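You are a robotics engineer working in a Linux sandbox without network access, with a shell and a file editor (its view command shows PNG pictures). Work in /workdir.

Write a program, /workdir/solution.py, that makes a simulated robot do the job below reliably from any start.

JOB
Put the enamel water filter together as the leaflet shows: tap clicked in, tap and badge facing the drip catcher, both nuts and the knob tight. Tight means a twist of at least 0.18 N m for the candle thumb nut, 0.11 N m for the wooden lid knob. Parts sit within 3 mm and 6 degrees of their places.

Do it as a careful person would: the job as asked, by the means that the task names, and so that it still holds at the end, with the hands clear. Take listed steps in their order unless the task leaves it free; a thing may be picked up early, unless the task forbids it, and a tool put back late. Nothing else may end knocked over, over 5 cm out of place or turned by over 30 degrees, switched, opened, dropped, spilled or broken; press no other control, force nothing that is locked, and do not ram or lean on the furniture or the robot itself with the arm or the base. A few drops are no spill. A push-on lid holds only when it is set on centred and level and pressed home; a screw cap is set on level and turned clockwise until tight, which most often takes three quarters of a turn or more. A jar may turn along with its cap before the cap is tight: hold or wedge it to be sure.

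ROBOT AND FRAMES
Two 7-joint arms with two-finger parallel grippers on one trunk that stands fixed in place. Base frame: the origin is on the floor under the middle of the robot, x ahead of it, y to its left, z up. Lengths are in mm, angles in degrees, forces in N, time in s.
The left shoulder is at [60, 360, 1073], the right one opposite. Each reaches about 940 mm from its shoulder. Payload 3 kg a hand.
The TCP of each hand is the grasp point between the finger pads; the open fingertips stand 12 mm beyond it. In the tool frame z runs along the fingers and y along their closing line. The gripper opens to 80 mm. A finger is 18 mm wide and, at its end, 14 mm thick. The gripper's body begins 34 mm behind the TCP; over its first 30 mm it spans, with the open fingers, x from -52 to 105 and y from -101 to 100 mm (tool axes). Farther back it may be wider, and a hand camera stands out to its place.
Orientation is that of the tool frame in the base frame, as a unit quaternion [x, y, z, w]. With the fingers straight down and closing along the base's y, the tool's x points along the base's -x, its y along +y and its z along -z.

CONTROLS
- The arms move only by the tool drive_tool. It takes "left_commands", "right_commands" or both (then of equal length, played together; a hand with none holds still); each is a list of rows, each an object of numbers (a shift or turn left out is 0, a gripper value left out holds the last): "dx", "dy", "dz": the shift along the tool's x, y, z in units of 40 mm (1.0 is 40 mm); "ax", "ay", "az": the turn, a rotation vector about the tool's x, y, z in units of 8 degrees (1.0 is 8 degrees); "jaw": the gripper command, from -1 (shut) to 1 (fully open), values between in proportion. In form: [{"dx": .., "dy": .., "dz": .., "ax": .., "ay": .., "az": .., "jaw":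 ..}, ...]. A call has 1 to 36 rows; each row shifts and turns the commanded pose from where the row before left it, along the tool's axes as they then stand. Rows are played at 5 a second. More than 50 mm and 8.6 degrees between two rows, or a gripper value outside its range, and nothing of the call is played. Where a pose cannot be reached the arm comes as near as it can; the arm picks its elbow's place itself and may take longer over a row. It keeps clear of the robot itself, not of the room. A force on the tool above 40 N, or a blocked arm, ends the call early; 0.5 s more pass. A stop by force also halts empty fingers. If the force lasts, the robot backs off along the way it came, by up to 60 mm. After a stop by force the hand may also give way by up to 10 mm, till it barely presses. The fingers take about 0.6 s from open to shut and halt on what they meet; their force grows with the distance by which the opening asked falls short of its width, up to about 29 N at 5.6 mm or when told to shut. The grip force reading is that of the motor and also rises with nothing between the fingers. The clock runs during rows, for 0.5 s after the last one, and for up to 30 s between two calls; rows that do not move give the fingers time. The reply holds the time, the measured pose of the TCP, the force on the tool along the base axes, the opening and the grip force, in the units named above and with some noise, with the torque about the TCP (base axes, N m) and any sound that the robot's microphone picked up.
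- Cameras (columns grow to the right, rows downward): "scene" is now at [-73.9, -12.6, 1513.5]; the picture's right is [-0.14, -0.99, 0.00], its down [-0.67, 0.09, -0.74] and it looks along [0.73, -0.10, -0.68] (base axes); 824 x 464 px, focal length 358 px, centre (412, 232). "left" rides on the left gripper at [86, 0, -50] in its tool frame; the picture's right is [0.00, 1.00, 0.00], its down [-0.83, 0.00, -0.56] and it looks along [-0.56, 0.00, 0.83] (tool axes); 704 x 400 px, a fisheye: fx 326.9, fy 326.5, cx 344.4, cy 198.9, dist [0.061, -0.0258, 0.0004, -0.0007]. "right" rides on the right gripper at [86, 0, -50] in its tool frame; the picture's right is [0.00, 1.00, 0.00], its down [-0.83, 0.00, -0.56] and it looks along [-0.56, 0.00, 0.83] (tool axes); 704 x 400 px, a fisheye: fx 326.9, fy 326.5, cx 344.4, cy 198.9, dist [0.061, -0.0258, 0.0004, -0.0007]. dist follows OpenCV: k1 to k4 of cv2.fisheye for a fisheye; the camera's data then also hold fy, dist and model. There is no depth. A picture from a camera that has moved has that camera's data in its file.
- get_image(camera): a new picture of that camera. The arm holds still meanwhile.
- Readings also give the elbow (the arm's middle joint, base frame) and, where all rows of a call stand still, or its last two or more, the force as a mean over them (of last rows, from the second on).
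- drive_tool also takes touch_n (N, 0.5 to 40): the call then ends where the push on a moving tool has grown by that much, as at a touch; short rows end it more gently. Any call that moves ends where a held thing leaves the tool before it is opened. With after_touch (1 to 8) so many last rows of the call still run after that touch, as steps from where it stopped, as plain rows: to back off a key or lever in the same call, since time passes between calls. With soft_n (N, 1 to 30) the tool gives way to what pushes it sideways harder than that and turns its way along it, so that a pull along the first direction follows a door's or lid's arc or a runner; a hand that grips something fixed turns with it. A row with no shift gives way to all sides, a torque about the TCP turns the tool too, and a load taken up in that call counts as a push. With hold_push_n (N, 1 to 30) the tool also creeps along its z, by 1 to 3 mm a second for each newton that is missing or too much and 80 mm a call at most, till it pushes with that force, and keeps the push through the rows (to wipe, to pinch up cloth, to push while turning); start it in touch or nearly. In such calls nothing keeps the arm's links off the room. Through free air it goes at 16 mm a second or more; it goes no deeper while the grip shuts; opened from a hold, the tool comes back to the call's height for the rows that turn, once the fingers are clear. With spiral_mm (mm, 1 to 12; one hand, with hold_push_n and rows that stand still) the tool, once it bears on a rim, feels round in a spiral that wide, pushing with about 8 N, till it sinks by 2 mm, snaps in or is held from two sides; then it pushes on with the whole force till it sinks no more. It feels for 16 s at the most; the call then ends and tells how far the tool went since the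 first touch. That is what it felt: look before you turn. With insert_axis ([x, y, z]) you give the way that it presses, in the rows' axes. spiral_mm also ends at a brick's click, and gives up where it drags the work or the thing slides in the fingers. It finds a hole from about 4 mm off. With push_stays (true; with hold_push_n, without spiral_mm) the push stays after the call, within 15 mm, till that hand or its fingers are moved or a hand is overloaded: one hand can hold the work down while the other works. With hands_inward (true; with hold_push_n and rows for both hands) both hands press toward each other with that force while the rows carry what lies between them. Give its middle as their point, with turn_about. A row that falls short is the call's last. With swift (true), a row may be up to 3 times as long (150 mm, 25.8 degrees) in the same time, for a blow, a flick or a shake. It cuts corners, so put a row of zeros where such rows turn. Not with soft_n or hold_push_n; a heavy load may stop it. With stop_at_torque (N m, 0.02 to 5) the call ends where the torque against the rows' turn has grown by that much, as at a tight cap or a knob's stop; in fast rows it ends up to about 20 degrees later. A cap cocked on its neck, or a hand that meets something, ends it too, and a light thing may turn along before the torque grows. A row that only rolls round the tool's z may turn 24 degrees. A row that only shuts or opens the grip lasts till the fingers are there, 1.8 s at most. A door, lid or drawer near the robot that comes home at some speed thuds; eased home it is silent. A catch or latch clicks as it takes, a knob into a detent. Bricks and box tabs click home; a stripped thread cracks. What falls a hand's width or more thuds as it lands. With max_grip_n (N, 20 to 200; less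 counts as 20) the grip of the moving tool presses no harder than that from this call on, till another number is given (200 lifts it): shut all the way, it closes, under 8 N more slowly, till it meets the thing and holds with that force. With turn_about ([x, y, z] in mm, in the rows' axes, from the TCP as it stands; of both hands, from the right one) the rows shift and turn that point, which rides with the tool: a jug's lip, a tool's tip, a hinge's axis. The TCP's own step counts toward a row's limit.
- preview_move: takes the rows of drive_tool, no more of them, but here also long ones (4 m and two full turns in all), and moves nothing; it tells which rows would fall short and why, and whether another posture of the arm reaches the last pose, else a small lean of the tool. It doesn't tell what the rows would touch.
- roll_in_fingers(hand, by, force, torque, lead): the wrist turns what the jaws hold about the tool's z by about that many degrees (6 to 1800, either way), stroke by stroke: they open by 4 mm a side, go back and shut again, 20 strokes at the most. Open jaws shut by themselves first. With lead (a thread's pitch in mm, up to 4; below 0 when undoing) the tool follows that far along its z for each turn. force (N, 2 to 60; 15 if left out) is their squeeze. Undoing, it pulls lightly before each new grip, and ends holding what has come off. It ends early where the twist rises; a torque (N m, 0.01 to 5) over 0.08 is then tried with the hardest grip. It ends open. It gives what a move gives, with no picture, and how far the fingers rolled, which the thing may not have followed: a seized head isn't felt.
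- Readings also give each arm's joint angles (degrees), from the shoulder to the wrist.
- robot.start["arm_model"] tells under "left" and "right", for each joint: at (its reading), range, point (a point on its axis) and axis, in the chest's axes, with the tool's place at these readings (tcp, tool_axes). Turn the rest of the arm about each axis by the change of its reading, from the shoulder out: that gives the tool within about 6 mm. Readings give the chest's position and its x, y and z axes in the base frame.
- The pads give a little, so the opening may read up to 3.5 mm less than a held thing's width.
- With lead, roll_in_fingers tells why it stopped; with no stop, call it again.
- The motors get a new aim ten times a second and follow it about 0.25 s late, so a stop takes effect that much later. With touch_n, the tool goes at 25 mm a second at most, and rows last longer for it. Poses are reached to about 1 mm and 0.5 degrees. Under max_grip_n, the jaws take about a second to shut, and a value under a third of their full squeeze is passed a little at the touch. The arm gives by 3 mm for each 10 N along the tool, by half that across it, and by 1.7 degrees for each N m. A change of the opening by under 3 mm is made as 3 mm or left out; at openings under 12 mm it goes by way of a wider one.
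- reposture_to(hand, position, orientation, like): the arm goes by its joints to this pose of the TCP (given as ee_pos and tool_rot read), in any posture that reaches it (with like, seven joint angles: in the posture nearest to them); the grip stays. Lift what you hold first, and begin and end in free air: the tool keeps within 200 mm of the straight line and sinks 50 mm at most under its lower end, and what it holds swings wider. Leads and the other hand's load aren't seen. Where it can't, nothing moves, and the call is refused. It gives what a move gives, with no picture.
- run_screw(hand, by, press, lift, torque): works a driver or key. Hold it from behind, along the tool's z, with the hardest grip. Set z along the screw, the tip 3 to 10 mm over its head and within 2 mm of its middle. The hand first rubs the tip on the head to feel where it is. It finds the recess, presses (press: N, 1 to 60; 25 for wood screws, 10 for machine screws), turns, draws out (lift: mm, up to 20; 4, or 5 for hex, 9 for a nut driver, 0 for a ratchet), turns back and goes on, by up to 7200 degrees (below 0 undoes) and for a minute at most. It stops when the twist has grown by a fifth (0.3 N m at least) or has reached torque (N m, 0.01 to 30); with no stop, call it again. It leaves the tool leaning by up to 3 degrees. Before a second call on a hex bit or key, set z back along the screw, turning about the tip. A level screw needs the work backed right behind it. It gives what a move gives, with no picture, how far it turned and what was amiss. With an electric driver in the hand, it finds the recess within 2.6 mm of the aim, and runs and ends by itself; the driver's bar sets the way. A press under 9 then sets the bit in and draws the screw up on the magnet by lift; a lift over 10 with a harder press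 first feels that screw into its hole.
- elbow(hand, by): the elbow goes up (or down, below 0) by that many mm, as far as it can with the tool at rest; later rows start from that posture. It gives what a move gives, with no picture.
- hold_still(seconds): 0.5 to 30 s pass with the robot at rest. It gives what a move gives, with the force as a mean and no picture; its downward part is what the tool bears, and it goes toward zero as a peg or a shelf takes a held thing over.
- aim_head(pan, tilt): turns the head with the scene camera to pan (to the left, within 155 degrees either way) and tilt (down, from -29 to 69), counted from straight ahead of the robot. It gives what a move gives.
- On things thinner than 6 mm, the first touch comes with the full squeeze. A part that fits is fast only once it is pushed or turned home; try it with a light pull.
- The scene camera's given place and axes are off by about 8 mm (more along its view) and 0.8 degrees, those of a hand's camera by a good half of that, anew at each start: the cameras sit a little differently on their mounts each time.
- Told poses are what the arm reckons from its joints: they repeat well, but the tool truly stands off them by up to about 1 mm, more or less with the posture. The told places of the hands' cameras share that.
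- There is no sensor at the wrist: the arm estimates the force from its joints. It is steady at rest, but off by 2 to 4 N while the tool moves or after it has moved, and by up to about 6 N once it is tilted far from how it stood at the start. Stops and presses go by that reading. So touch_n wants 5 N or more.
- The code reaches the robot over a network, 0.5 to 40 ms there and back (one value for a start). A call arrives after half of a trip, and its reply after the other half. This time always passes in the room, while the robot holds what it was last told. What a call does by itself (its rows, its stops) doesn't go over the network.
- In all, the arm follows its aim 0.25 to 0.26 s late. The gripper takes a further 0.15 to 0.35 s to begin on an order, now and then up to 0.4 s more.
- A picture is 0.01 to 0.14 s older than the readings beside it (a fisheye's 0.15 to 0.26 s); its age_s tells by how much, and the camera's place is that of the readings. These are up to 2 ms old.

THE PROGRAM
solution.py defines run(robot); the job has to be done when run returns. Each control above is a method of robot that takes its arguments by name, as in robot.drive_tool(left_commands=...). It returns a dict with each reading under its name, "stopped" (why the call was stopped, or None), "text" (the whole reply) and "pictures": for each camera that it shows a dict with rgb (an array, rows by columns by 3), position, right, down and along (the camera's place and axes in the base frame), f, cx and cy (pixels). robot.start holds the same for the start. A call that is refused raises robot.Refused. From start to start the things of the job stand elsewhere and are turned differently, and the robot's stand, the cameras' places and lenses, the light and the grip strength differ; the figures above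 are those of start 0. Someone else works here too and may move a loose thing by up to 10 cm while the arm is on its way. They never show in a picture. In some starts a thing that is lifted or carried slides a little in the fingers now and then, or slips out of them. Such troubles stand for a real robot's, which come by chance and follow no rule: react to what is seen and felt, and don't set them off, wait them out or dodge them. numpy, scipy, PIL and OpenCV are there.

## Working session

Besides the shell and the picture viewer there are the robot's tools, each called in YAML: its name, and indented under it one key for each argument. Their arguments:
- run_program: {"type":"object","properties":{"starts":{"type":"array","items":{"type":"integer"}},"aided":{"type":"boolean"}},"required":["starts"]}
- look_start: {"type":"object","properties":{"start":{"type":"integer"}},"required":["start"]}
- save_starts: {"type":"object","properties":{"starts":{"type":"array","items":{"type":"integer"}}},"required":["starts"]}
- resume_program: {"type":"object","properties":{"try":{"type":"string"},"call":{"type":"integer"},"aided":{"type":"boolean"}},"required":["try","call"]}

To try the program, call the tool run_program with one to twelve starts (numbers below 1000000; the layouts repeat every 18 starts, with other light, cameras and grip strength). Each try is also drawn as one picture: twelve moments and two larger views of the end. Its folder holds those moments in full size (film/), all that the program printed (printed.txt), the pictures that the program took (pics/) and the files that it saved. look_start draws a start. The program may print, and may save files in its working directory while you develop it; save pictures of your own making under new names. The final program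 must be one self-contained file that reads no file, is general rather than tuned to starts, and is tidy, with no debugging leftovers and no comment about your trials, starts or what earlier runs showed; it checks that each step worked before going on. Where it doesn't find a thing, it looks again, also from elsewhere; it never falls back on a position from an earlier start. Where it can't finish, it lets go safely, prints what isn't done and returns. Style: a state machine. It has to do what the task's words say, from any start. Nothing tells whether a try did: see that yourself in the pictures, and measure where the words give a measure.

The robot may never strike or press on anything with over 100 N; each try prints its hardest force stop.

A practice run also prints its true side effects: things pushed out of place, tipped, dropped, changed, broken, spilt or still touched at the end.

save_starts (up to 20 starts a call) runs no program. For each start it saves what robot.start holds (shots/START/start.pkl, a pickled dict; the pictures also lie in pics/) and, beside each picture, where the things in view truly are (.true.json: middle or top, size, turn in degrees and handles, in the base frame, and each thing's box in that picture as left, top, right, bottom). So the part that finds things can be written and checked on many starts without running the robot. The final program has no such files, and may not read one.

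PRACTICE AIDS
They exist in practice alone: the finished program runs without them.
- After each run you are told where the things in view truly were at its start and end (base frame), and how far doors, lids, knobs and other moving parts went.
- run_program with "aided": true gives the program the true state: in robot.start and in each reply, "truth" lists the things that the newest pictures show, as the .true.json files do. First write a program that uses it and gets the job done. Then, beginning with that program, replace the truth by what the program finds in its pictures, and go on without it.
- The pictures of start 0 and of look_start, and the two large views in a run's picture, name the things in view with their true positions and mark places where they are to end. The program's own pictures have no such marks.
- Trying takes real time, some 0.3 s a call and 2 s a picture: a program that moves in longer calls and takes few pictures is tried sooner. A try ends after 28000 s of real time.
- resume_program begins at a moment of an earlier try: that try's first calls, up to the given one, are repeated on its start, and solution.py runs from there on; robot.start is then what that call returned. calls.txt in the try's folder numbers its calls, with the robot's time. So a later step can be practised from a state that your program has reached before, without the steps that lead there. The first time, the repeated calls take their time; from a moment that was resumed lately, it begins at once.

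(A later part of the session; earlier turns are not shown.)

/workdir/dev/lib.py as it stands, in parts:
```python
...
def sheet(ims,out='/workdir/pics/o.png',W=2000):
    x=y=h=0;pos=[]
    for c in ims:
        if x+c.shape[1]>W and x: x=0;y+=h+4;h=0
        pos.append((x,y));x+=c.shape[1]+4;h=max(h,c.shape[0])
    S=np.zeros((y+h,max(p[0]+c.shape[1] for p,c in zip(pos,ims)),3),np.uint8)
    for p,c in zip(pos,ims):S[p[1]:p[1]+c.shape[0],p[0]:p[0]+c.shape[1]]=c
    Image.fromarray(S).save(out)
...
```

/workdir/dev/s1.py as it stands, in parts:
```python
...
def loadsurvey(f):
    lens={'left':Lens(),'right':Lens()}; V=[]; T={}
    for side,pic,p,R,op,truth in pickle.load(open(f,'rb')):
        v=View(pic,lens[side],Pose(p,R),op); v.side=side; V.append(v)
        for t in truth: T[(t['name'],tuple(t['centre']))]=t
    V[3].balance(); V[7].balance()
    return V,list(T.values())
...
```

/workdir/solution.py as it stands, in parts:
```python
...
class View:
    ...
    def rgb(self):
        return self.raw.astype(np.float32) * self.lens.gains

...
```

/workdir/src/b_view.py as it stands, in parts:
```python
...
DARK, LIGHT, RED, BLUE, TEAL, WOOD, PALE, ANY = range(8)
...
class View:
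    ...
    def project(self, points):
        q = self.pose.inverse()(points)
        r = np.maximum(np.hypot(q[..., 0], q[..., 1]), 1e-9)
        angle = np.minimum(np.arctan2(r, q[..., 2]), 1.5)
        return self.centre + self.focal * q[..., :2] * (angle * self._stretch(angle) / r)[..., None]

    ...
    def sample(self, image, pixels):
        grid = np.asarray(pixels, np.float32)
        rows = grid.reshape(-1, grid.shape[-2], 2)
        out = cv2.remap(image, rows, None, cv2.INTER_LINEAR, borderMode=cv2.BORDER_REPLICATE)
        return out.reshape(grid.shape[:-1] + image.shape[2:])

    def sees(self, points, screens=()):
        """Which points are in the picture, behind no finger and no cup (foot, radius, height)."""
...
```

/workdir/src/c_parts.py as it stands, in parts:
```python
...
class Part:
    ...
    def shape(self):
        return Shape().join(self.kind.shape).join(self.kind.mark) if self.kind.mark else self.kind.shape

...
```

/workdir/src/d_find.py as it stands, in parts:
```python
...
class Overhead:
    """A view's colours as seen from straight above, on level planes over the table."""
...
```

```bash
cd /workdir; cat dev/lib.py dev/s1.py dev/t_common.py dev/t13.py; ls runs
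```

```text
import glob,json,os,sys,pickle
for f in sorted(glob.glob('/workdir/src/[a-f]_*.py')): exec(compile(open(f).read(),f,'exec'))
from PIL import Image
CAMR=np.array([[0,1,0],[-0.8274,0,-0.5616],[-0.5616,0,0.8274]]).T
def loadview(p,lens,opening=80):
    c=json.load(open(p.replace('.png','.json'))); c['rgb']=np.array(Image.open(p).convert('RGB'))
    v=View(c,lens,None,opening); R=v.told.R@CAMR.T
    v.tool=Pose(v.told.p-R@CAMERA_ON_TOOL,R); v.name=p
    return v
def draw(v,items,sc=3,crop=True,pad=25,screens=()):
    im=cv2.resize(v.rgb.astype(np.uint8),None,fx=sc,fy=sc,interpolation=cv2.INTER_CUBIC); allp=[]
    for shape,pose in items:
        pts,_,_=shape.contour(pose.inverse()(v.pose.p)); pts=pose(pts); pts=pts[v.sees(pts,screens)]
        if not len(pts): continue
        px=v.project(pts); allp.append(px)
        for p in px: cv2.circle(im,tuple(np.round(((p+.5)*sc-.5)*16).astype(int)),18,(255,255,0),-1,cv2.LINE_AA,4)
    if crop and allp:
        a=np.vstack(allp); lo=np.maximum(a.min(0)-pad,0).astype(int)*sc; hi=(a.max(0)+pad).astype(int)*sc
        im=im[lo[1]:hi[1],lo[0]:hi[0]]
    return im[::-1,::-1]
def sheet(ims,out='/workdir/pics/o.png',W=2000):
    x=y=h=0;pos=[]
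    for c in ims:
        if x+c.shape[1]>W and x: x=0;y+=h+4;h=0
        pos.append((x,y));x+=c.shape[1]+4;h=max(h,c.shape[0])
    S=np.zeros((y+h,max(p[0]+c.shape[1] for p,c in zip(pos,ims)),3),np.uint8)
    for p,c in zip(pos,ims):S[p[1]:p[1]+c.shape[0],p[0]:p[0]+c.shape[1]]=c
    Image.fromarray(S).save(out)
np.set_printoptions(suppress=True,precision=2,linewidth=170)
from lib import *
import time
def loadsurvey(f):
    lens={'left':Lens(),'right':Lens()}; V=[]; T={}
    for side,pic,p,R,op,truth in pickle.load(open(f,'rb')):
        v=View(pic,lens[side],Pose(p,R),op); v.side=side; V.append(v)
        for t in truth: T[(t['name'],tuple(t['centre']))]=t
    V[3].balance(); V[7].balance()
    return V,list(T.values())
NAMES={STAND:'oak filter stand',CATCHER:'drip catcher',TANK:'enamel t',TAP:'push-in tap',CANDLE:'filter candle',LID:'enamel lid',SEAL:'candle seal',NUT:'candle thumb nut',KNOB:'wooden lid knob'}
if __name__=='__main__':
  res={k:([],[]) for k in NAMES}; t0=time.time(); n=0
  for f in sorted(glob.glob('../runs/*/survey.pkl')):
    V,T=loadsurvey(f)
    for iv,v in enumerate(V):
        o=Overhead(v); n+=1
        for kind,nm in NAMES.items():
            for g in o.guesses(kind,4):
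                scr=[(g(a),r,h) for a,r,h in kind.cups]
                r=fit(kind.shape,g,[v],kind.spread,(7,4,2),scr)
                d,t=min((flat(r.pose.p-t['centre']),i) for i,t in enumerate(T) if t['name'].startswith(nm)); t=T[t]
                dy=0 if kind.round else abs(wrap((r.pose.yaw-t['yaw']-90)*(2 if kind is CATCHER else 1)))
                ok=d<12 and dy<12
                res[kind][not ok].append((round(r.support,2),r.hits,f[8:19],iv,int(d),int(dy)))
  print((time.time()-t0)/n)
  for k,(a,b) in res.items():
    print(k.name,'true',len(a),np.percentile([x[0] for x in a],[5,25,50]),'false',len(b),sorted(b)[::-1][:5])


np.set_printoptions(suppress=True,precision=1,linewidth=170)
def T(robot,cam,*names):
    rep=robot.get_image(camera=cam); out=[]
    for t in rep.get('truth',[]):
        if any(n in t['name'] for n in names): print('   T',t['name'],t['centre'],t['yaw'],t['tilt'],t['foot_top_z']); out.append(t)
    return out
def show(a,tag='',text=False):
    print(tag,a.side,a.pose.p,'yaw %.1f'%hand_angles(a.pose)[0],hand_angles(a.pose)[1][:2],'open',a.opening,'F',a.force,'M',np.round(a.torque,2).tolist(),'str %.0f'%a.stretch(a.pose),a.stopped or '')
    if text: print('\n'.join(l for l in a.text.split('\n') if not l.startswith(('left_','right_','chest','head','time'))))
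def extra(a):
    return [l for l in a.text.split('\n') if not l.startswith(('left','right','chest','head','time','stops'))]
def P(t,dyaw=90): return Pose.level(at_height(t['centre'],t['foot_top_z'][0]),t['yaw']+dyaw)
import pickle
def run(robot):
    L,R=Arm(robot,'left'),Arm(robot,'right')
    out=[]
    for a,s in ((L,1),(R,-1)): a.move(hand([580,s*500,1090],0))
    for a,s in ((L,1),(R,-1)):
        for p,yaw in (((580,500,1090),0),((700,480,980),-70),((700,120,980),70),((600,200,1090),0)):
            a.move(hand([p[0],s*p[1],p[2]],s*yaw)); r=robot.hold_still(seconds=0.5); a.read(r); rep=robot.get_image(camera=a.side)
            pic=rep['pictures'][a.side]
            out.append((a.side,{k:v for k,v in pic.items()},a.pose.p,a.pose.R,a.opening,rep['truth']))
        a.move(hand([580,s*500,1090],0))
    pickle.dump(out,open('survey.pkl','wb'))
002_start1
003_start1
004_start1
005_start1
006_start1
006_start8
007_start1
008_start3
009_start3
010_start3
011_start3
012_start3
013_start3
014_start3
015_start3
016_start3
017_start3
018_start3
019_start3
020_start3
021_start3
022_start3
023_start3
024_start3
025_start3
026_start3
027_start3
028_start3
029_start0
029_start1
029_start2
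029_start3
029_start4
029_start5
029_start6
029_start7
029_start8
030_start15
031_start0
031_start10
031_start16
031_start17
031_start2
031_start6
```

```bash
cd /workdir/dev; cat > v1.py <<'EOF'
from s1 import *
V,T=loadsurvey(sys.argv[1])
sheet([v.rgb.astype(np.uint8)[::-1,::-1] for v in V],W=1420)
for t in T: print(t['name'],t['centre'],t['yaw'])
EOF
python3 v1.py ../runs/031_start2/survey.pkl
```

```text
oak filter stand [791.0, 102.0, 767.0] -86.0
drip catcher [563.0, 249.0, 741.0] -82.0
enamel tank [886.0, 333.0, 790.0] -86.0
enamel top chamber [929.0, -167.0, 790.0] -32.0
candle seal [552.0, -81.0, 735.0] -156.0
filter candle [931.0, -332.0, 766.0] -50.0
candle seal [632.0, -358.0, 735.0] -169.0
filter candle [575.0, -230.0, 766.0] -107.0
enamel lid [827.0, 582.0, 755.0] 94.0
push-in tap [721.0, 326.0, 772.0] -127.0
candle thumb nut [591.0, 131.0, 737.0] 1.0
candle thumb nut [718.0, -118.0, 737.0] 2.0
wooden lid knob [774.0, -216.0, 741.0] -166.0
tap rest [714.0, 331.0, 742.0] -127.0
bean packet [728.0, 840.0, 750.0] -6.0
```

View /workdir/start0/pics/000_scene.png

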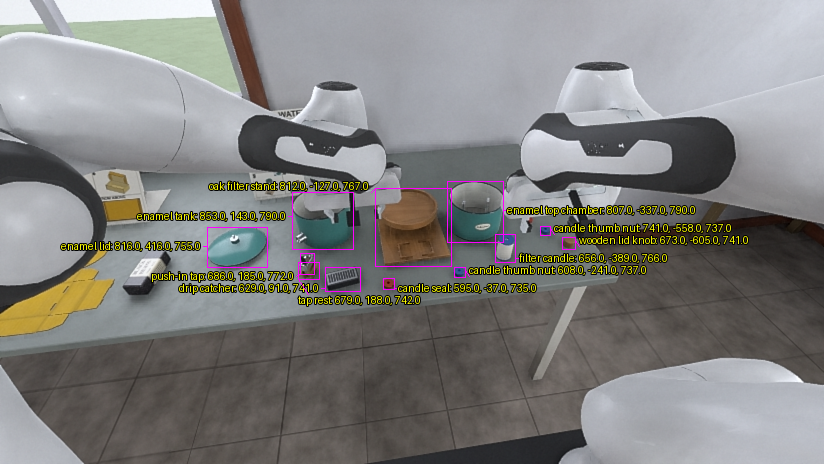

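View /workdir/pics/o.png

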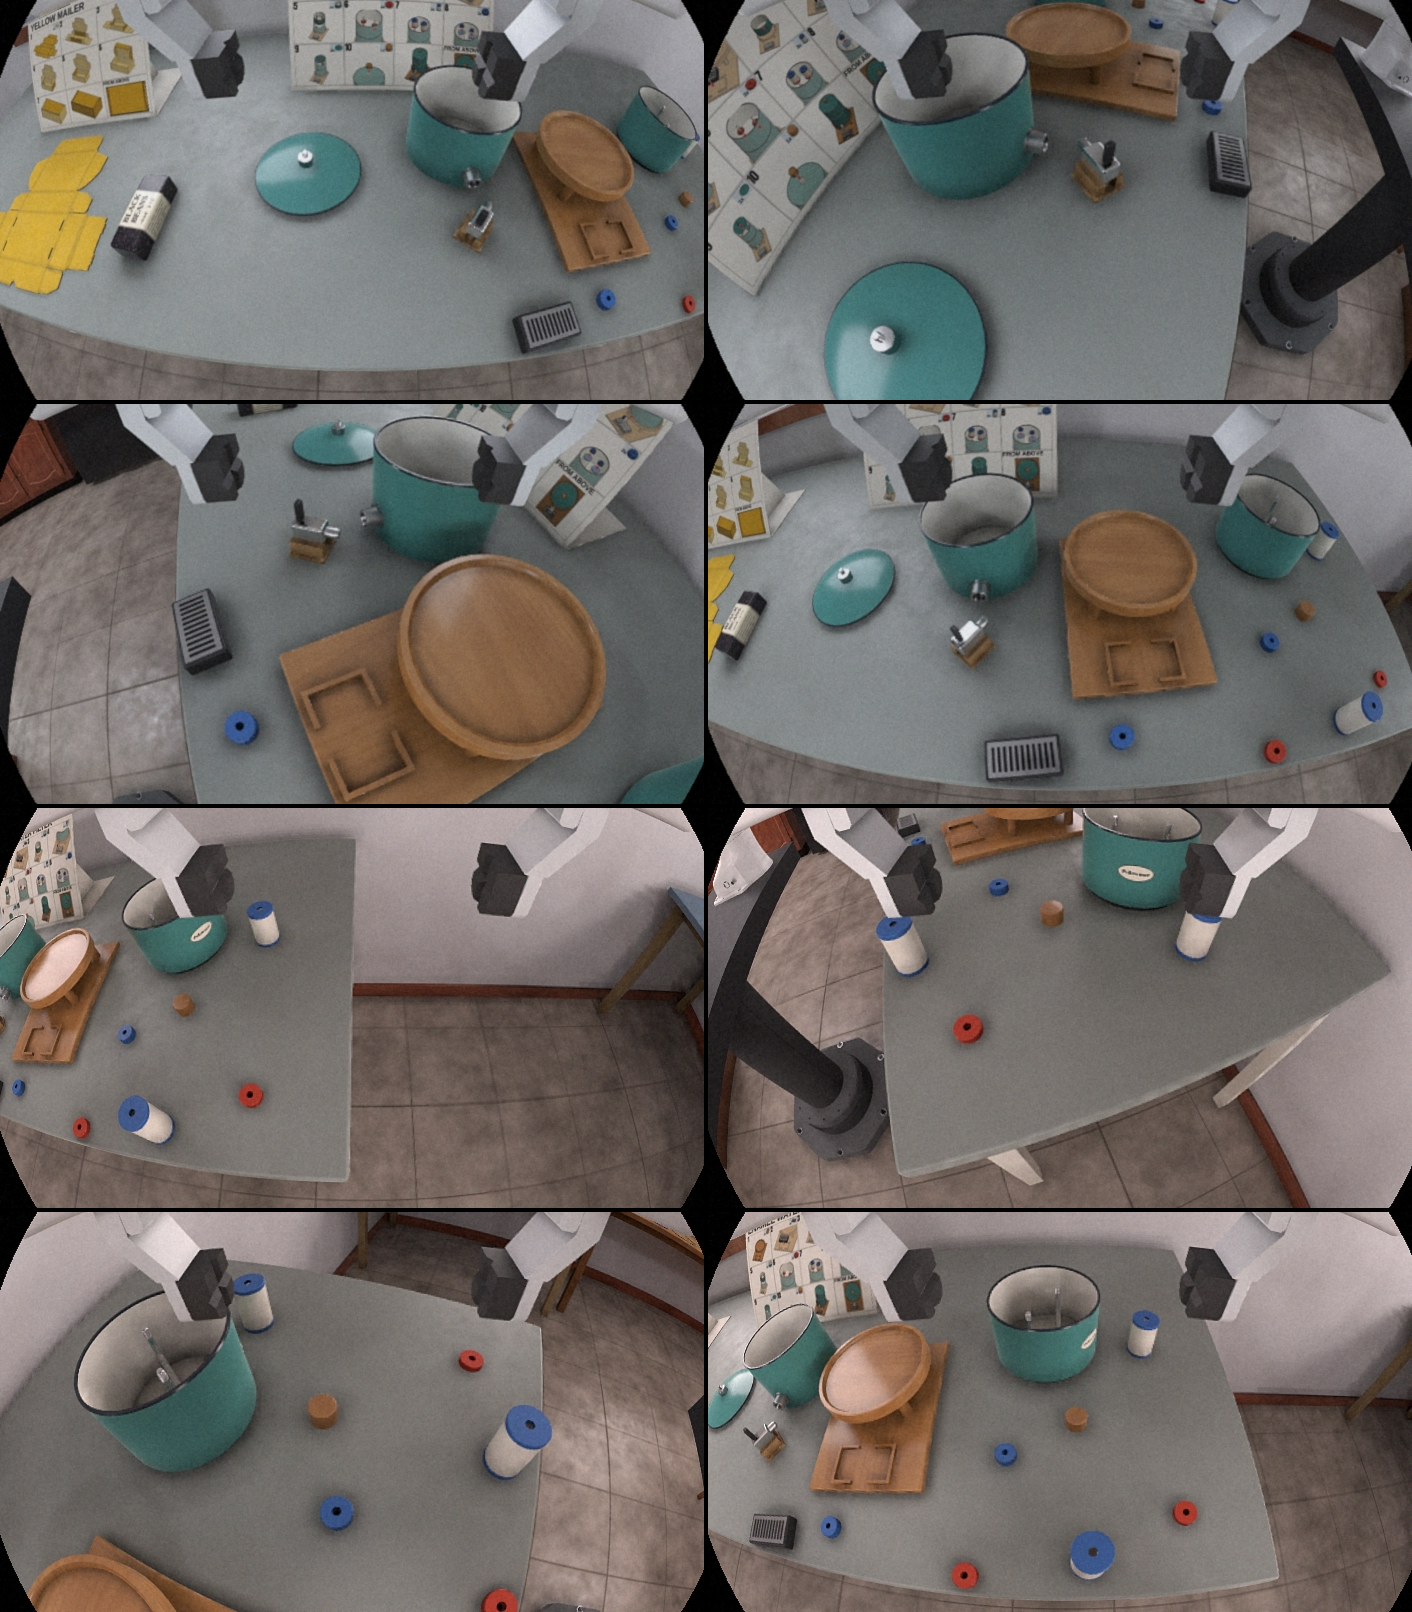

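```bash
cd /workdir/dev; cat > v2.py <<'EOF'
from s1 import *
V,T=loadsurvey(sys.argv[1])
ims=[]
for iv in (0,1,2,3):
    v=V[iv]; o=Overhead(v)
    seen=v.sees((GRID+Z*20).reshape(-1,3)).reshape(GRID.shape[:2])
    ims.append(np.dstack([o.map(DARK,20)*seen*255,o.map(WOOD,10)*seen*255,seen*60]).astype(np.uint8)[::-1,::-1])
    ims.append(v.sample(v.rgb,v.project(GRID+Z*20)).astype(np.uint8)[::-1,::-1])
sheet([cv2.resize(i,None,fx=1.5,fy=1.5) for i in ims],W=1700)
EOF
python3 v2.py ../runs/031_start2/survey.pkl
```

```text
(no output)
```

View /workdir/pics/o.png

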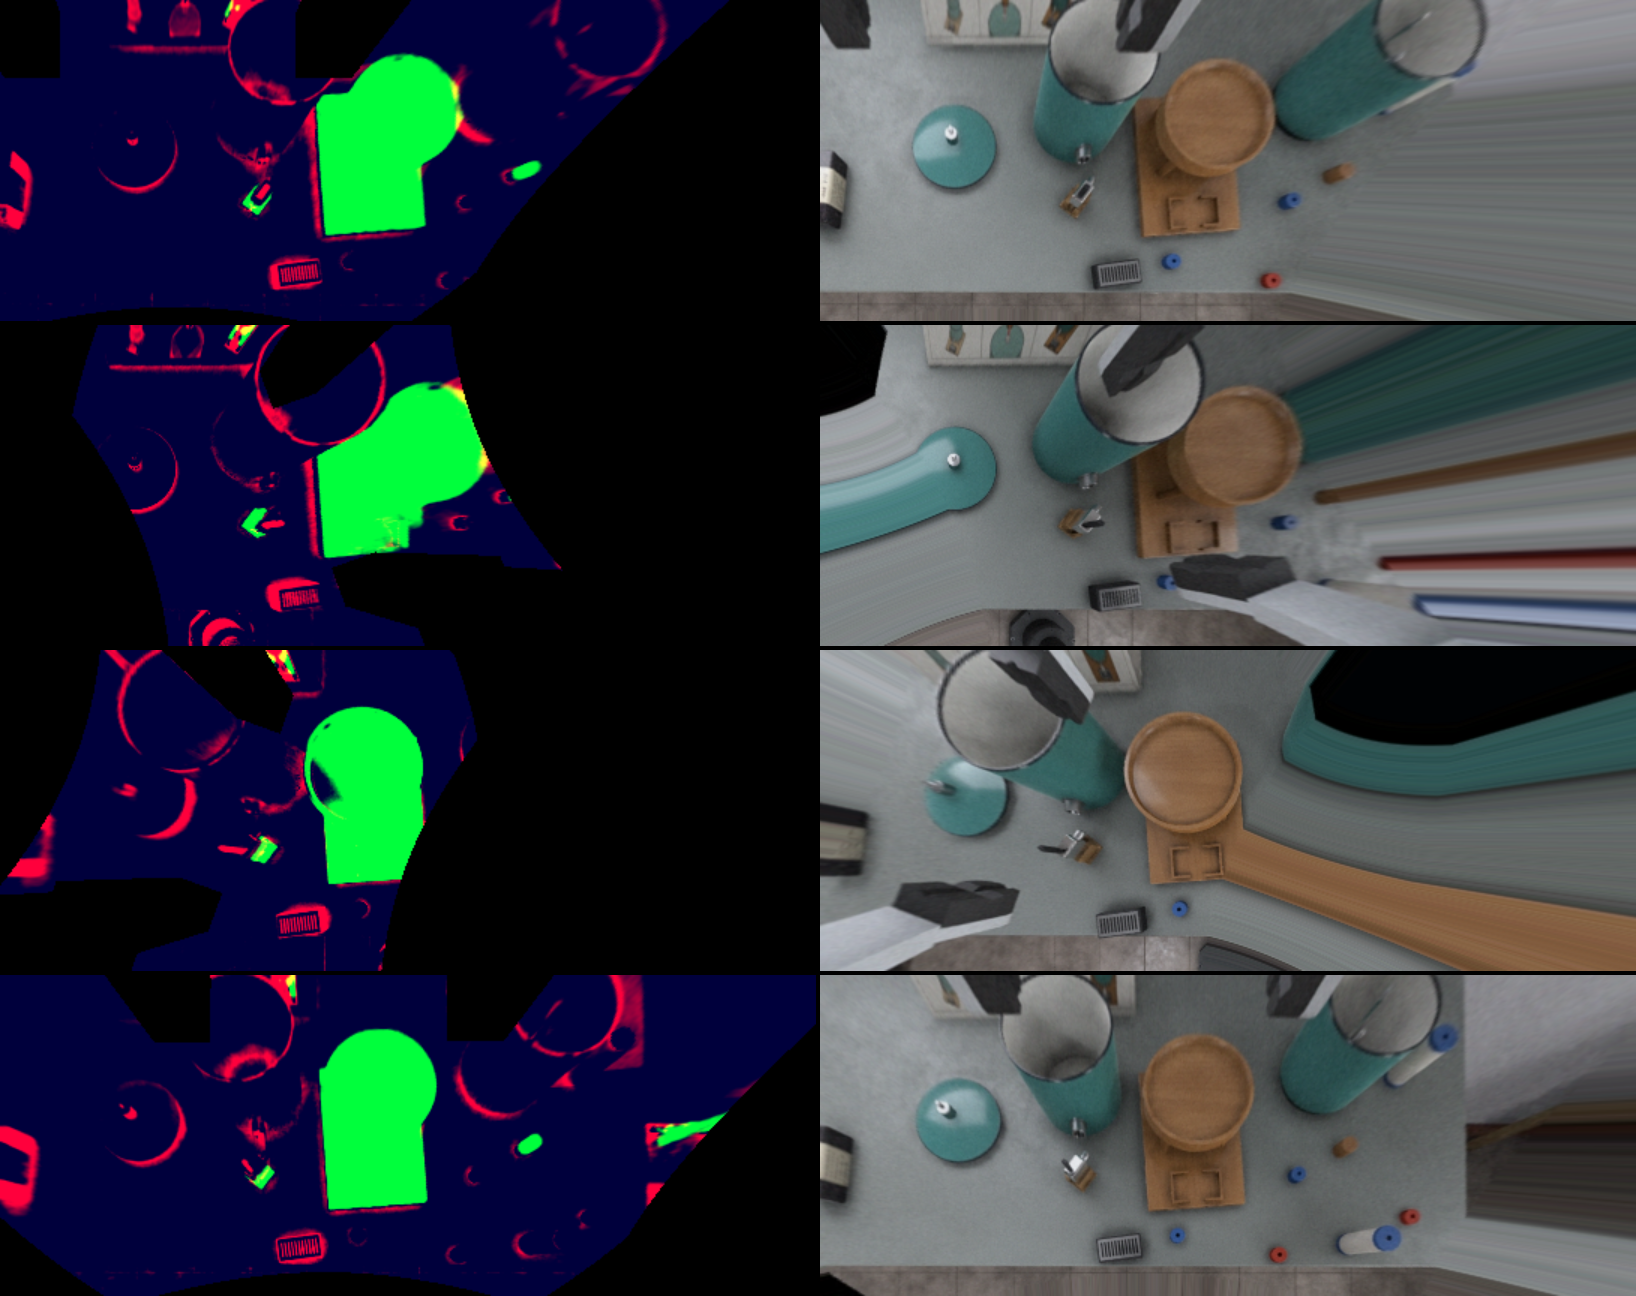

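```bash
cd /workdir/dev; for f in t_pick t1 t2 t3 t4 t5 t6 t7 t8 t9 t10 t11 t12; do echo "#### $f"; cat $f.py; done
```

```text
#### t_pick
def pick(robot,R,name,near,z,w):
    R.jaws(w+24)
    R.move(hand(at_height(R.pose.p,1110),90)); R.move(hand([560,-350,1110],90))
    R.move(hand([near[0],near[1],900],0))
    for k in range(2):
        t=min(T(robot,'right',name),key=lambda t:np.hypot(t['centre'][0]-near[0],t['centre'][1]-near[1]))
        g=hand(at_height(t['centre'],730+z),near[2]); R.move(g.shifted(Z*60))
    R.move(g.shifted(Z*20)); R.move(g,speed=CREEP,touch_n=8); R.settle(g); R.jaws(0); show(R,'grip'); T(robot,'right','xxx')
    R.move(g.shifted(Z*100),speed=CARRY); T(robot,'right','xxx')
    R.move(hand([560,-300,1090],90),speed=CARRY); show(R,'carry')
#### t1
def run(robot):
    L,R=Arm(robot,'left'),Arm(robot,'right')
    R.move(hand([430,-520,1050],0))
    L.jaws(52)
    L.move(hand([600,-30,950],4)); L.move(hand([600,-30,880],4)); T(robot,'left','stand')
    L.move(hand([636,-29,830],4)); t=T(robot,'left','stand')[0]
    S=Pose.level(at_height(t['centre'],730),t['yaw']+90)
    g=hand(S([-114,0,25.5]),S.yaw)
    L.move(g.shifted(Z*60)); L.move(g.shifted(-Z*4),speed=SLOW,touch_n=6); show(L,'down',True)
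    L.move(L.pose.shifted(Z*1.5)); show(L,'up')
    L.jaws(80); show(L,'spread',True); T(robot,'left','stand')
    g=L.aim
    L.move(hand(g.p+[-40,0,0],4),speed=SLOW); show(L,'pull'); T(robot,'left','stand')
    L.move(hand(g.p+[-80,-20,0],0),speed=SLOW); show(L,'pull'); T(robot,'left','stand')
    L.jaws(56); show(L,'rel')
    L.move(L.aim.shifted(Z*120)); t=T(robot,'left','stand')[0]
    S=Pose.level(at_height(t['centre'],730),t['yaw']+90)
    # catcher
    L.jaws(70)
    L.move(hand([610,161,900],-18)); t=T(robot,'left','catcher')[0]
    C=Pose.level(at_height(t['centre'],730),t['yaw']+90)   # y along its length
    g=hand(C([0,30,25]),C.yaw-90)
    L.move(g.shifted(Z*60)); T(robot,'left','catcher'); L.move(g,speed=SLOW,touch_n=8); L.settle(g); show(L,'at')
    L.jaws(0); show(L,'grip')
    L.move(g.shifted(Z*70),speed=CARRY); T(robot,'left','catcher'); show(L,'lift')
    held=g.inverse()@C
    goal=S@Pose([-101,0,12])
    goal=S@Pose([-101-25,0,12],turn(Y,-8))@Pose([25,0,0])
    g=goal@held.inverse()
    L.move(g.shifted(Z*70),speed=CARRY); T(robot,'left','catcher'); L.settle(g.shifted(Z*70))
    L.move(g.shifted(Z*15),speed=SLOW,touch_n=8); T(robot,'left','catcher'); show(L,'low')
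    L.move(g.shifted(-Z*3),speed=CREEP,touch_n=5); show(L,'touch',True); print('want',g.p); T(robot,'left','catcher')
    L.jaws(57); show(L,'rel',True);T(robot,'left','catcher')
    L.move(L.aim.shifted(Z*80),speed=SLOW); T(robot,'left','catcher','stand')
    L.move(hand(S([-140,0,150]),0)); T(robot,'left','catcher','stand')
    L.move(hand(S([-170,0,100]),0,X*20)); T(robot,'left','catcher','stand')
#### t2
def P(t,dyaw=90): return Pose.level(at_height(t['centre'],t['foot_top_z'][0]),t['yaw']+dyaw)
def run(robot):
    L,R=Arm(robot,'left'),Arm(robot,'right')
    S=Pose.level([671,-44,730],2)
    L.jaws(70)
    for k in range(2):
        if k==0: L.move(hand([610,161,900],-18))
        C=P(T(robot,'left','catcher')[0])
        g=hand(C([0,30,25]),C.yaw-90)
        L.move(g.shifted(Z*50))
    C=P(T(robot,'left','catcher')[0]); g=hand(C([0,30,25]),C.yaw-90); L.move(g.shifted(Z*30))
    L.move(g,speed=CREEP,touch_n=8); L.settle(g); show(L,'at')
    L.jaws(0); show(L,'grip')
    L.move(g.shifted(Z*70),speed=CARRY); T(robot,'left','catcher'); show(L,'lift')
    held=g.inverse()@C
    goal=S@Pose([-101-25,0,12],turn(Y,-8))@Pose([25,0,0])
    g=goal@held.inverse()
    L.move(g.shifted(Z*70),speed=CARRY); T(robot,'left','catcher'); L.settle(g.shifted(Z*70))
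    L.move(g.shifted(Z*15),speed=SLOW,touch_n=8); T(robot,'left','catcher'); show(L,'low')
    L.move(g.shifted(-Z*3),speed=5,touch_n=5); show(L,'touch',True); print('want',g.p); T(robot,'left','catcher')
    L.jaws(55); show(L,'rel',True);T(robot,'left','catcher')
    L.move(L.aim.shifted(Z*80),speed=SLOW); T(robot,'left','catcher','stand')
    L.move(hand(S([-140,0,150]),0)); T(robot,'left','catcher','stand')
    L.move(hand(S([-170,0,100]),0,X*20)); T(robot,'left','catcher','stand')
    # tank
    L.move(hand([560,-44,950],0)); L.jaws(36)
    L.move(hand([700,218,950],0)); K=P(T(robot,'left','tank')[0])
    for k in range(2):
        g=hand(K([-83.5,0,100]),K.yaw-90); g=hand(K.p+[-83.5,0,100],-90)
        L.move(g.shifted(Z*50)); K=P(T(robot,'left','tank')[0])
    L.move(g,speed=CREEP,touch_n=8); show(L,'at'); L.jaws(0); show(L,'grip')
    L.move(g.shifted(Z*100),speed=SLOW); show(L,'lift'); T(robot,'left','tank')
    held=g.inverse()@K
    g=S@Pose([42,0,66])@held.inverse()
    L.move(g.shifted(Z*34),speed=CARRY); L.settle(g.shifted(Z*34)); show(L,'over'); T(robot,'left','tank')
    L.move(g.shifted(Z*14),speed=SLOW); T(robot,'left','tank')
    L.move(g.shifted(-Z*4),speed=5,touch_n=10); show(L,'touch',True); print('want',g.p); T(robot,'left','tank')
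    L.jaws(30); show(L,'rel'); L.move(L.aim.shifted(Z*60),speed=SLOW); T(robot,'left','tank','stand')
    L.move(hand(S([-200,0,220]),0)); T(robot,'left','tank','stand')
    L.move(hand(S([-150,0,110]),0,X*30)); T(robot,'left','tank','stand')
    L.move(hand(S([-200,0,220]),0))
#### t3
def P(t,dyaw=90): return Pose.level(at_height(t['centre'],t['foot_top_z'][0]),t['yaw']+dyaw)
def run(robot):
    L,R=Arm(robot,'left'),Arm(robot,'right')
    print(robot.start['left_gripper_force'])
    for k in range(10):
        L.move(L.aim.shifted(Z*(5 if k<4 else 15)),speed=SLOW); show(L,'lift'); T(robot,'left','tank')
        if L.opening<1: break
    L.jaws(36)
    K=P(T(robot,'left','tank')[0])
    g=hand(K.p+[-83.5,0,96],-90); L.move(hand(at_height(g.p,max(900,L.pose.p[2])),-90));L.move(g.shifted(Z*45)); L.move(g,speed=CREEP,touch_n=8);L.jaws(0); show(L,'grip')
    for k in range(10):
        L.move(L.aim.shifted(Z*(5 if k<4 else 15)),speed=SLOW); show(L,'lift'); T(robot,'left','tank')
        if L.opening<1: break
#### t4
def P(t,dyaw=90): return Pose.level(at_height(t['centre'],t['foot_top_z'][0]),t['yaw']+dyaw)
def run(robot):
    L,R=Arm(robot,'left'),Arm(robot,'right')
    S=Pose.level([671,-44,730],2)
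    L.move(L.aim.shifted(Z*105),speed=SLOW); show(L,'lift'); t=T(robot,'left','tank')[0]
    K=Pose.level(np.array(t['centre'])-Z*60+[-2,0,0],t['yaw']+90)
    held=L.aim.inverse()@K
    g=S@Pose([42,0,66])@held.inverse()
    L.move(g.shifted(Z*36),speed=CARRY); L.settle(g.shifted(Z*36)); show(L,'over'); T(robot,'left','tank')
    L.move(g.shifted(Z*16),speed=SLOW); T(robot,'left','tank')
    L.move(g.shifted(-Z*6),speed=5,touch_n=10); show(L,'touch',True); print('want',g.p); T(robot,'left','tank')
    L.jaws(30); show(L,'rel'); L.move(L.aim.shifted(Z*60),speed=SLOW); T(robot,'left','tank','stand')
    L.move(hand(S([-200,0,220]),0)); T(robot,'left','tank','stand')
    L.move(hand(S([-150,0,110]),0,X*30)); K=P(T(robot,'left','tank')[0])
    L.move(hand(S([-200,0,220]),0))
    L.jaws(50)
    L.move(hand([620,292,900],0))
    for k in range(3):
        t=T(robot,'left','push-in tap')[0]; A=Pose.level(at_height(t['centre'],730),t['yaw']+90)
        g=hand(A([-12,0,42]),A.yaw,heading(A.yaw)*30)
        L.move(g@Pose([0,0,-55]))
    L.move(g,speed=8,touch_n=6); show(L,'at tap',True); T(robot,'left','tap')
    L.jaws(0); show(L,'grip'); T(robot,'left','tap')
    L.move(g.shifted(Z*100),speed=SLOW); show(L,'lift'); t=T(robot,'left','push-in tap')[0]
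    held=g.inverse()@A@Pose([32,0,34])
    M=K@Pose([-103.6,0,34.5])
    g=M@held.inverse()
    print('mouth',M.p,'g',g.p)
    L.move(g.shifted(-M.R[:,0]*40+Z*20),speed=CARRY); T(robot,'left','tap','tank')
    L.move(g.shifted(-M.R[:,0]*20),speed=SLOW); T(robot,'left','tap','tank')
    L.move(g.shifted(-M.R[:,0]*6),speed=SLOW); L.settle(L.aim); T(robot,'left','tap','tank'); show(L,'front')
#### t5
def P(t,dyaw=90): return Pose.level(at_height(t['centre'],t['foot_top_z'][0]),t['yaw']+dyaw)
def run(robot):
    L,R=Arm(robot,'left'),Arm(robot,'right')
    R.move(hand([600,-330,950],70,heading(70)*15)); T(robot,'right','tank','push-in')
    R.move(hand([600,-220,900],70,heading(70)*15)); T(robot,'right','tank','push-in'); show(R,'r',True)
    u=heading(2)
    for k in range(14):
        L.move(L.aim.shifted(u*2.5),speed=10); show(L,'push%d'%k)
        print([l for l in L.text.split('\n') if 'sound' in l or 'click' in l])
        if k%2: T(robot,'right','tank','push-in','stand')
#### t6
def run(robot):
    L,R=Arm(robot,'left'),Arm(robot,'right')
    K=Pose.level([715,-43,796],2)
    R.jaws(30)
    g=hand(K.p+heading(-25)*83.5+Z*100,65)
    R.move(hand([600,-330,1000],65)); R.move(g.shifted(Z*70))
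    R.move(g,speed=CREEP,touch_n=8); R.jaws(0)
    u=heading(2)
    L.move(L.aim.shifted(u*14),speed=10); show(L,'in'); print(extra(L))
    for k in range(16):
        L.move(L.aim.shifted(u*1.5),speed=10); show(L,'push%d'%k); print(extra(L))
        if extra(L) or L.force[0]<-30: break
    T(robot,'left','tank','push-in','stand')
    L.move(L.aim.shifted(u*1.5),speed=10); show(L,'more'); print(extra(L))
    L.move(L.pose.shifted(-u*0),speed=10)
    L.aim=L.pose; L.move(L.aim.shifted(-u*4),speed=10); show(L,'relax')
    L.jaws(44); L.move(L.aim@Pose([0,0,-60]),speed=SLOW); T(robot,'left','tank','push-in','stand')
    R.jaws(30); R.move(R.aim.shifted(Z*60),speed=SLOW); T(robot,'left','tank','push-in','stand')
    L.move(hand([450,400,1050],0))
    # chamber
    R.move(hand([700,-240,1000],0)); R.move(hand([720,-240,950],0)); H=P(T(robot,'right','chamber')[0]); 
    a=H.yaw+180; print('badge',a)
    g=hand(H.p+heading(180+25)*83.5+Z*100,25+90)
    R.move(g.shifted(Z*60)); H=P(T(robot,'right','chamber')[0]); g=hand(H.p+heading(180+25)*83.5+Z*100,25+90); R.move(g.shifted(Z*40))
    R.move(g,speed=CREEP,touch_n=8); R.jaws(0); show(R,'grip')
    R.move(g.shifted(Z*215),speed=SLOW); show(R,'lift'); t=T(robot,'right','chamber')[0]
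    H=Pose.level(np.array(t['centre'])-Z*60,t['yaw']+90); held=R.aim.inverse()@H
    K=P(T(robot,'left','tank')[0]) if False else Pose.level([717,-44,796],1.5)
    g=K@Pose([0,0,112])@held.inverse()
    R.move(g.shifted(Z*37),speed=CARRY); R.settle(R.aim); show(R,'over'); T(robot,'right','tank','chamber')
#### t7
def extra(a):
    return [l for l in a.text.split('\n') if not l.startswith(('left','right','chest','head','time','stops'))]
def run(robot):
    L,R=Arm(robot,'left'),Arm(robot,'right')
    print(robot.start.keys())
    u=heading(1)
    L.aim=L.pose
    for k in range(12):
        L.move(L.aim.shifted(-u*2.5),speed=10); show(L,'pull%d'%k); print(extra(L))
        T(robot,'left','tank','push-in')
        if L.force[0]>14: break
#### t8
def pick(robot,R,name,near,z,w):
    R.jaws(w+24)
    R.move(hand(at_height(R.pose.p,1110),90)); R.move(hand([560,-350,1110],90))
    R.move(hand([near[0],near[1],900],0))
    for k in range(2):
        t=min(T(robot,'right',name),key=lambda t:np.hypot(t['centre'][0]-near[0],t['centre'][1]-near[1]))
        g=hand(at_height(t['centre'],730+z),near[2]); R.move(g.shifted(Z*60))
    R.move(g.shifted(Z*20)); R.move(g,speed=CREEP,touch_n=8); R.settle(g); R.jaws(0); show(R,'grip'); T(robot,'right','xxx')
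    R.move(g.shifted(Z*100),speed=CARRY); T(robot,'right','xxx')
    R.move(hand([560,-300,1090],90),speed=CARRY); show(R,'carry')
def run(robot):
    L,R=Arm(robot,'left'),Arm(robot,'right')
    R.move(R.aim.shifted(-Z*18),speed=CREEP,touch_n=8); T(robot,'right','tank','chamber')
    R.move(R.aim.shifted(-Z*30),speed=5,touch_n=9); show(R,'touch'); T(robot,'right','tank','chamber')
    R.jaws(30); R.move(R.aim.shifted(Z*60),speed=SLOW); 
    R.move(hand([680,-44,1100],0)); H=P(T(robot,'right','tank','chamber')[1])
    R.move(hand([716,-90,1080],90)); T(robot,'right','tank','chamber')
    rods=[H([0,s*39.5,108]) for s in (1,-1)]; print(rods)
    pick(robot,R,'seal',(680,-347,0),13.5,32)
    g=hand(rods[0]+Z*13.5,90)
    R.move(hand(at_height(g.p,1090),90),speed=CARRY); R.move(g.shifted(Z*25),speed=SLOW); R.settle(R.aim); T(robot,'right','seal')
    R.move(g.shifted(Z*5),speed=SLOW); R.settle(R.aim); T(robot,'right','seal')
    R.move(g.shifted(-Z*26),speed=5,touch_n=6); show(R,'down'); print(extra(R)); T(robot,'right','seal')
    R.jaws(42); print(extra(R)); T(robot,'right','seal'); R.move(R.aim.shifted(Z*60),speed=SLOW); print(extra(R));T(robot,'right','seal','chamber')
#### t9
def run(robot):
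    L,R=Arm(robot,'left'),Arm(robot,'right')
    rod=np.array([715.4,-3.8,1014])
    show(R,'start')
    R.move(hand([560,-300,1090],90),speed=CARRY)
    g=hand(rod+Z*13.5,90)
    R.move(hand(at_height(g.p,1090),90),speed=CARRY); R.move(g.shifted(Z*25),speed=SLOW); R.settle(R.aim); T(robot,'right','thumb nut')
    R.move(g.shifted(Z*5),speed=SLOW); R.settle(R.aim); T(robot,'right','thumb nut')
    R.move(g.shifted(-Z*14),speed=4,touch_n=6); show(R,'down'); print(extra(R)); T(robot,'right','thumb nut')
#### t10
def st(robot,R,tag=''):
    t=[t for t in robot.get_image(camera='right')['truth'] if ('chamber' in t['name'] or 'nut' in t['name'] or 'tank' in t['name']) and t['centre'][2]>800]
    y=[x['yaw'] for x in t]
    print(tag,'yaw %.0f'%hand_angles(R.pose)[0],R.pose.p,R.opening,R.force,'Mz',R.torque[2],y,'rel',(y[-1]-y[-2])%360,[e[:60] for e in extra(R)])
    return t
def run(robot):
    L,R=Arm(robot,'left'),Arm(robot,'right')
    g=hand([716.6,-3.6,1016.5],200)
    R.move(g); R.settle(R.aim)
    for th in (0.05,0.08,0.12,0.16,0.2):
      for az in (0.5,2):
        R.play([{'az':az}]*int(8/az)+[{}],stop_at_torque=th); print('air',th,az,'%.0f'%hand_angles(R.pose)[0],R.torque[2],bool(R.stopped)); R.move(g)
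    R.settle(g); R.jaws(0); print(st(robot,R)[-1])
    R.play([{'az':2.0,'dz':0.0014}]*13+[{}]); st(robot,R)
    for th in (0.15,0.2,0.25,0.3,0.35,0.4,0.5):
        R.play([{'az':0.5}]*10+[{}],stop_at_torque=th,hold_push_n=8); st(robot,R,th)
        R.jaws(38); R.aim=R.pose; R.move(hand([716.6,-3.6,1016.5],0)); R.jaws(0)
#### t11
def J(robot,tag=''):
    r=robot.hold_still(seconds=0.5); print(tag,r['left_joint angles'],r['left_elbow'],r['right_joint angles'],r['right_elbow'])
def run(robot):
    L,R=Arm(robot,'left'),Arm(robot,'right')
    yaw=-30; lean=heading(-30)*15
    J(robot)
    R.move(hand([540,-400,1130],40)); J(robot)
    q=Rotation.from_matrix(L.pose.R).as_quat().tolist()
    rep=robot.reposture_to(hand='left',position=L.pose.p.tolist(),orientation=q,like=[5,20,0,100,0,60,0]); L.read(rep); L.aim=L.pose; show(L,'rep',True); J(robot)
    T(robot,'left','lid')
    g=hand([714,-44,1026+40],yaw,lean)
    L.move(g.shifted(Z*25),speed=CARRY); show(L,'over',True); J(robot); L.settle(L.aim); show(L,'over'); T(robot,'left','lid','chamber'); T(robot,'right','lid','chamber')
    L.move(g.shifted(-Z*15),speed=6,touch_n=7); show(L,'down',True); T(robot,'left','lid','chamber'); T(robot,'right','lid','chamber')
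    L.jaws(50); show(L,'open',True); L.move(L.pose.shifted(Z*60),speed=CARRY); T(robot,'left','lid','chamber'); T(robot,'right','lid','chamber')
    L.move(hand([560,300,1130],0)); J(robot)
    pick(robot,R,'knob',(755,-311,70),13.5,32)
    R.move(hand([560,-300,1130],90)); 
    t=T(robot,'right','lid')[0]
    g=hand(at_height(t['centre'],t['foot_top_z'][1]+13.5),90); print(R.stretch(g))
    R.move(g.shifted(Z*15),speed=CARRY); R.settle(R.aim); show(R,'over');  T(robot,'right','lid','knob'); J(robot)
    R.move(g.shifted(-Z*15),speed=5,touch_n=7); show(R,'down',True); T(robot,'right','lid','knob')
#### t12
def st2(robot,R,tag=''):
    e=[x[:50] for x in extra(R) if 'grip' not in x]; m0=R.torque[2]; f=R.force
    t={t['name']:t for t in robot.get_image(camera='right')['truth']}
    y=[t[n]['yaw'] if n in t else 0 for n in ('enamel tank','enamel top chamber','enamel lid','wooden lid knob')]
    print(tag,'yaw %.1f'%hand_angles(R.pose)[0],R.pose.p,R.opening,f,'Mz',m0,y,'rel',(y[-1]-y[-2])%360,e)
def mz(robot,R,n=12):
    v=[]
    for k in range(n): R.read(robot.hold_still(seconds=0.5)); v.append(R.torque[2])
    return '%.3f+-%.3f'%(np.mean(v),np.std(v)/n**.5)
def run(robot):
    L,R=Arm(robot,'left'),Arm(robot,'right')
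    g=hand([714,-43.3,1059+16],150)
    R.move(g); R.settle(g); print('open',mz(robot,R)); R.jaws(0); st2(robot,R,'grip'); print(mz(robot,R))
    R.play([{}]*8,hold_push_n=15,push_stays=True); st2(robot,R,'push'); print(mz(robot,R))
    for k in range(14):
        R.play([{'az':0.25}]*(2 if k<10 else 8)+[{}],hold_push_n=15,push_stays=True); st2(robot,R,k); print('      ',mz(robot,R,8))
```

```bash
cd /workdir; cut -c1-260 runs/011_start3/printed.txt | head -50; echo; cut -c1-260 runs/012_start3/printed.txt | head -40
```

```text
lift left [795.3 222.3 930.7] yaw -90.0 [-0.2  0. ] open 3.6 F [-1.3  1.  -5.6] M [-0.12, 0.39, -0.07] str 664 
   T enamel tank [878.0, 220.0, 892.0] -81.0 1 [829.0, 954.0]
over left [633.5 -30.3 931.9] yaw -97.0 [ 0.2 -0.2] open 3.6 F [-1.1  0.6 -5.2] M [0.16, 0.4, -0.09] str 608 
   T enamel tank [716.0, -42.0, 893.0] -88.0 1 [831.0, 955.0]
   T enamel tank [716.0, -42.0, 874.0] -88.0 1 [812.0, 936.0]
touch left [631.8 -30.9 892.9] yaw -97.0 [ 0.4 -0.1] open 3.4 F [ 0.   2.  -3.6] M [0.0, 0.27, -0.02] str 604 stopped in row 23 (left hand): the force on the tool changed by as much as was asked; the commanded pose now lies on the row's line, as far along as t
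left joints allow a turn about the tool's z of: [170.0, -200.0]
stops so far: 1, the hardest at 40 N
stopped in row 23 (left hand): the force on the tool changed by as much as was asked; the commanded pose now lies on the row's line, as far along as the tool got
want [633.5 -30.2 895.7]
   T enamel tank [715.0, -43.0, 856.0] -88.0 0 [796.0, 916.0]
rel left [632.1 -31.2 892.6] yaw -97.0 [ 0.4 -0.1] open 30.5 F [-0.8  2.2  0.3] M [0.02, -0.16, -0.13] str 604 
   T oak filter stand [671.0, -44.0, 767.0] -88.0 0 [730.0, 804.0]
   T enamel tank [715.0, -43.0, 856.0] -88.0 0 [796.0, 916.0]
   T oak filter stand [671.0, -44.0, 767.0] -88.0 0 [730.0, 804.0]
   T enamel tank [715.0, -43.0, 856.0] -88.0 0 [796.0, 916.0]
   T enamel tank [715.0, -43.0, 856.0] -88.0 0 [796.0, 916.0]
   T push-in tap [682.0, 297.0, 772.0] -86.0 90 [739.0, 805.0]
   T push-in tap [682.0, 297.0, 772.0] -86.0 90 [739.0, 805.0]
   T push-in tap [682.0, 297.0, 772.0] -86.0 90 [739.0, 805.0]
at tap left [670.8 296.1 771.8] yaw 4.0 [29.8  2.1] open 50.4 F [0.5 2.7 0.5] M [-0.15, -0.03, -0.1] str 466 stopped in row 36 (left hand): the force on the tool changed by as much as was asked; the commanded pose now lies on the row's line, as far along as th
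left joints allow a turn about the tool's z of: [310.0, -190.0]
stops so far: 1, the hardest at 40 N
stopped in row 36 (left hand): the force on the tool changed by as much as was asked; the commanded pose now lies on the row's line, as far along as the tool got
   T push-in tap [683.0, 297.0, 772.0] -86.0 90 [739.0, 805.0]
   T tap rest [674.0, 293.0, 742.0] -95.0 0 [730.0, 754.0]
grip left [670.8 296.1 771.9] yaw 4.0 [29.8  2.1] open 23.8 F [0.6 2.6 0.4] M [-0.15, -0.02, -0.09] str 466 
   T push-in tap [683.0, 297.0, 772.0] -86.0 90 [739.0, 805.0]
   T tap rest [674.0, 293.0, 742.0] -95.0 0 [730.0, 754.0]
lift left [670.2 296.6 872. ] yaw 4.0 [29.8  2.1] open 23.8 F [-0.1  2.5 -0.7] M [-0.09, -0.23, -0.26] str 440 
   T push-in tap [682.0, 297.0, 872.0] -86.0 90 [839.0, 905.0]
mouth [611.5 -46.6 830.5] g [567.5 -48.2 838.5]
   T enamel tank [715.0, -43.0, 856.0] -88.0 0 [796.0, 916.0]
   T push-in tap [539.0, -49.0, 858.0] -88.0 90 [825.0, 891.0]
   T tap rest [674.0, 293.0, 742.0] -95.0 0 [730.0, 754.0]
   T enamel tank [715.0, -43.0, 856.0] -88.0 0 [796.0, 916.0]
   T push-in tap [559.0, -48.0, 838.0] -88.0 90 [805.0, 871.0]
   T tap rest [674.0, 293.0, 742.0] -95.0 0 [730.0, 754.0]
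   T enamel tank [715.0, -43.0, 856.0] -88.0 0 [796.0, 916.0]
   T push-in tap [573.0, -48.0, 838.0] -88.0 90 [805.0, 872.0]
   T tap rest [674.0, 293.0, 742.0] -95.0 0 [730.0, 754.0]
front left [561.5 -48.6 838.4] yaw 1.8 [30.1  1. ] open 23.8 F [-0.6  2.  -0.8] M [0.0, -0.19, -0.26] str 497 

   T enamel tank [715.0, -43.0, 856.0] -88.0 0 [796.0, 916.0]
   T push-in tap [573.0, -48.0, 838.0] -88.0 90 [805.0, 871.0]
   T enamel tank [715.0, -43.0, 856.0] -88.0 0 [796.0, 916.0]
   T push-in tap [573.0, -48.0, 838.0] -88.0 90 [805.0, 871.0]
r right [ 599.2 -219.3  900. ] yaw 70.2 [ 5.1 13.9] open 79.9 F [-0.1 -1.4  0.4] M [0.09, -0.05, 0.04] str 442 
right joints allow a turn about the tool's z of: [210.0, -190.0]
stops so far: 1, the hardest at 40 N
push0 left [563.9 -48.7 837.7] yaw 1.9 [30.1  1.1] open 23.8 F [ 0.4  1.7 -1.3] M [0.07, -0.21, -0.09] str 499 
[]
push1 left [566.9 -48.2 837.6] yaw 1.9 [30.1  1.1] open 23.8 F [ 0.2  0.6 -1. ] M [0.04, -0.14, -0.03] str 501 
[]
   T oak filter stand [671.0, -44.0, 767.0] -88.0 0 [730.0, 804.0]
   T enamel tank [715.0, -43.0, 856.0] -88.0 0 [796.0, 916.0]
   T push-in tap [578.0, -48.0, 838.0] -88.0 90 [805.0, 871.0]
push2 left [568.9 -48.2 838.5] yaw 1.9 [30.1  1.1] open 23.8 F [-1.   1.7 -0.1] M [-0.09, -0.18, -0.09] str 502 
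[]
push3 left [571.6 -47.8 837.9] yaw 1.9 [30.1  1.1] open 23.8 F [-1.3  0.9 -0.3] M [-0.05, -0.2, -0.08] str 504 
[]
   T oak filter stand [671.0, -44.0, 767.0] -88.0 0 [730.0, 804.0]
   T enamel tank [715.0, -43.0, 856.0] -88.0 0 [796.0, 916.0]
   T push-in tap [583.0, -48.0, 838.0] -88.0 90 [805.0, 871.0]
push4 left [573.7 -48.4 837.8] yaw 1.9 [30.   1.2] open 23.8 F [-3.1  1.9 -1.6] M [-0.13, -0.16, -0.09] str 506 
[]
push5 left [577.2 -48.  838.4] yaw 1.9 [30.   1.1] open 23.8 F [-1.3  1.3 -3.5] M [-0.11, -0.09, -0.15] str 508 
[]
   T oak filter stand [671.0, -44.0, 767.0] -88.0 0 [730.0, 804.0]
   T enamel tank [715.0, -43.0, 856.0] -88.0 0 [796.0, 917.0]
   T push-in tap [589.0, -48.0, 838.0] -88.0 90 [805.0, 871.0]
push6 left [579.2 -47.8 838.2] yaw 1.9 [30.   1.1] open 23.8 F [-2.6  1.3 -3.5] M [-0.12, -0.18, -0.22] str 509 
[]
push7 left [582.3 -47.  838.2] yaw 1.9 [30.1  1.1] open 23.8 F [ 0.   1.9 -2.6] M [-0.2, -0.15, -0.13] str 511 
[]
   T oak filter stand [671.0, -44.0, 767.0] -88.0 0 [730.0, 804.0]
   T enamel tank [715.0, -43.0, 856.0] -88.0 0 [796.0, 917.0]
   T push-in tap [594.0, -47.0, 838.0] -88.0 90 [805.0, 872.0]
push8 left [584.  -47.9 838.1] yaw 1.9 [30.   1.1] open 23.8 F [-2.4  1.7 -2.7] M [-0.14, -0.14, -0.06] str 513 
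[]
push9 left [584.3 -48.3 838.2] yaw 1.8 [30.  1.] open 23.8 F [-7.3  2.6 -1.4] M [-0.2, -0.06, -0.1] str 513 
[]
   T oak filter stand [671.0, -44.0, 767.0] -88.0 0 [730.0, 804.0]
```

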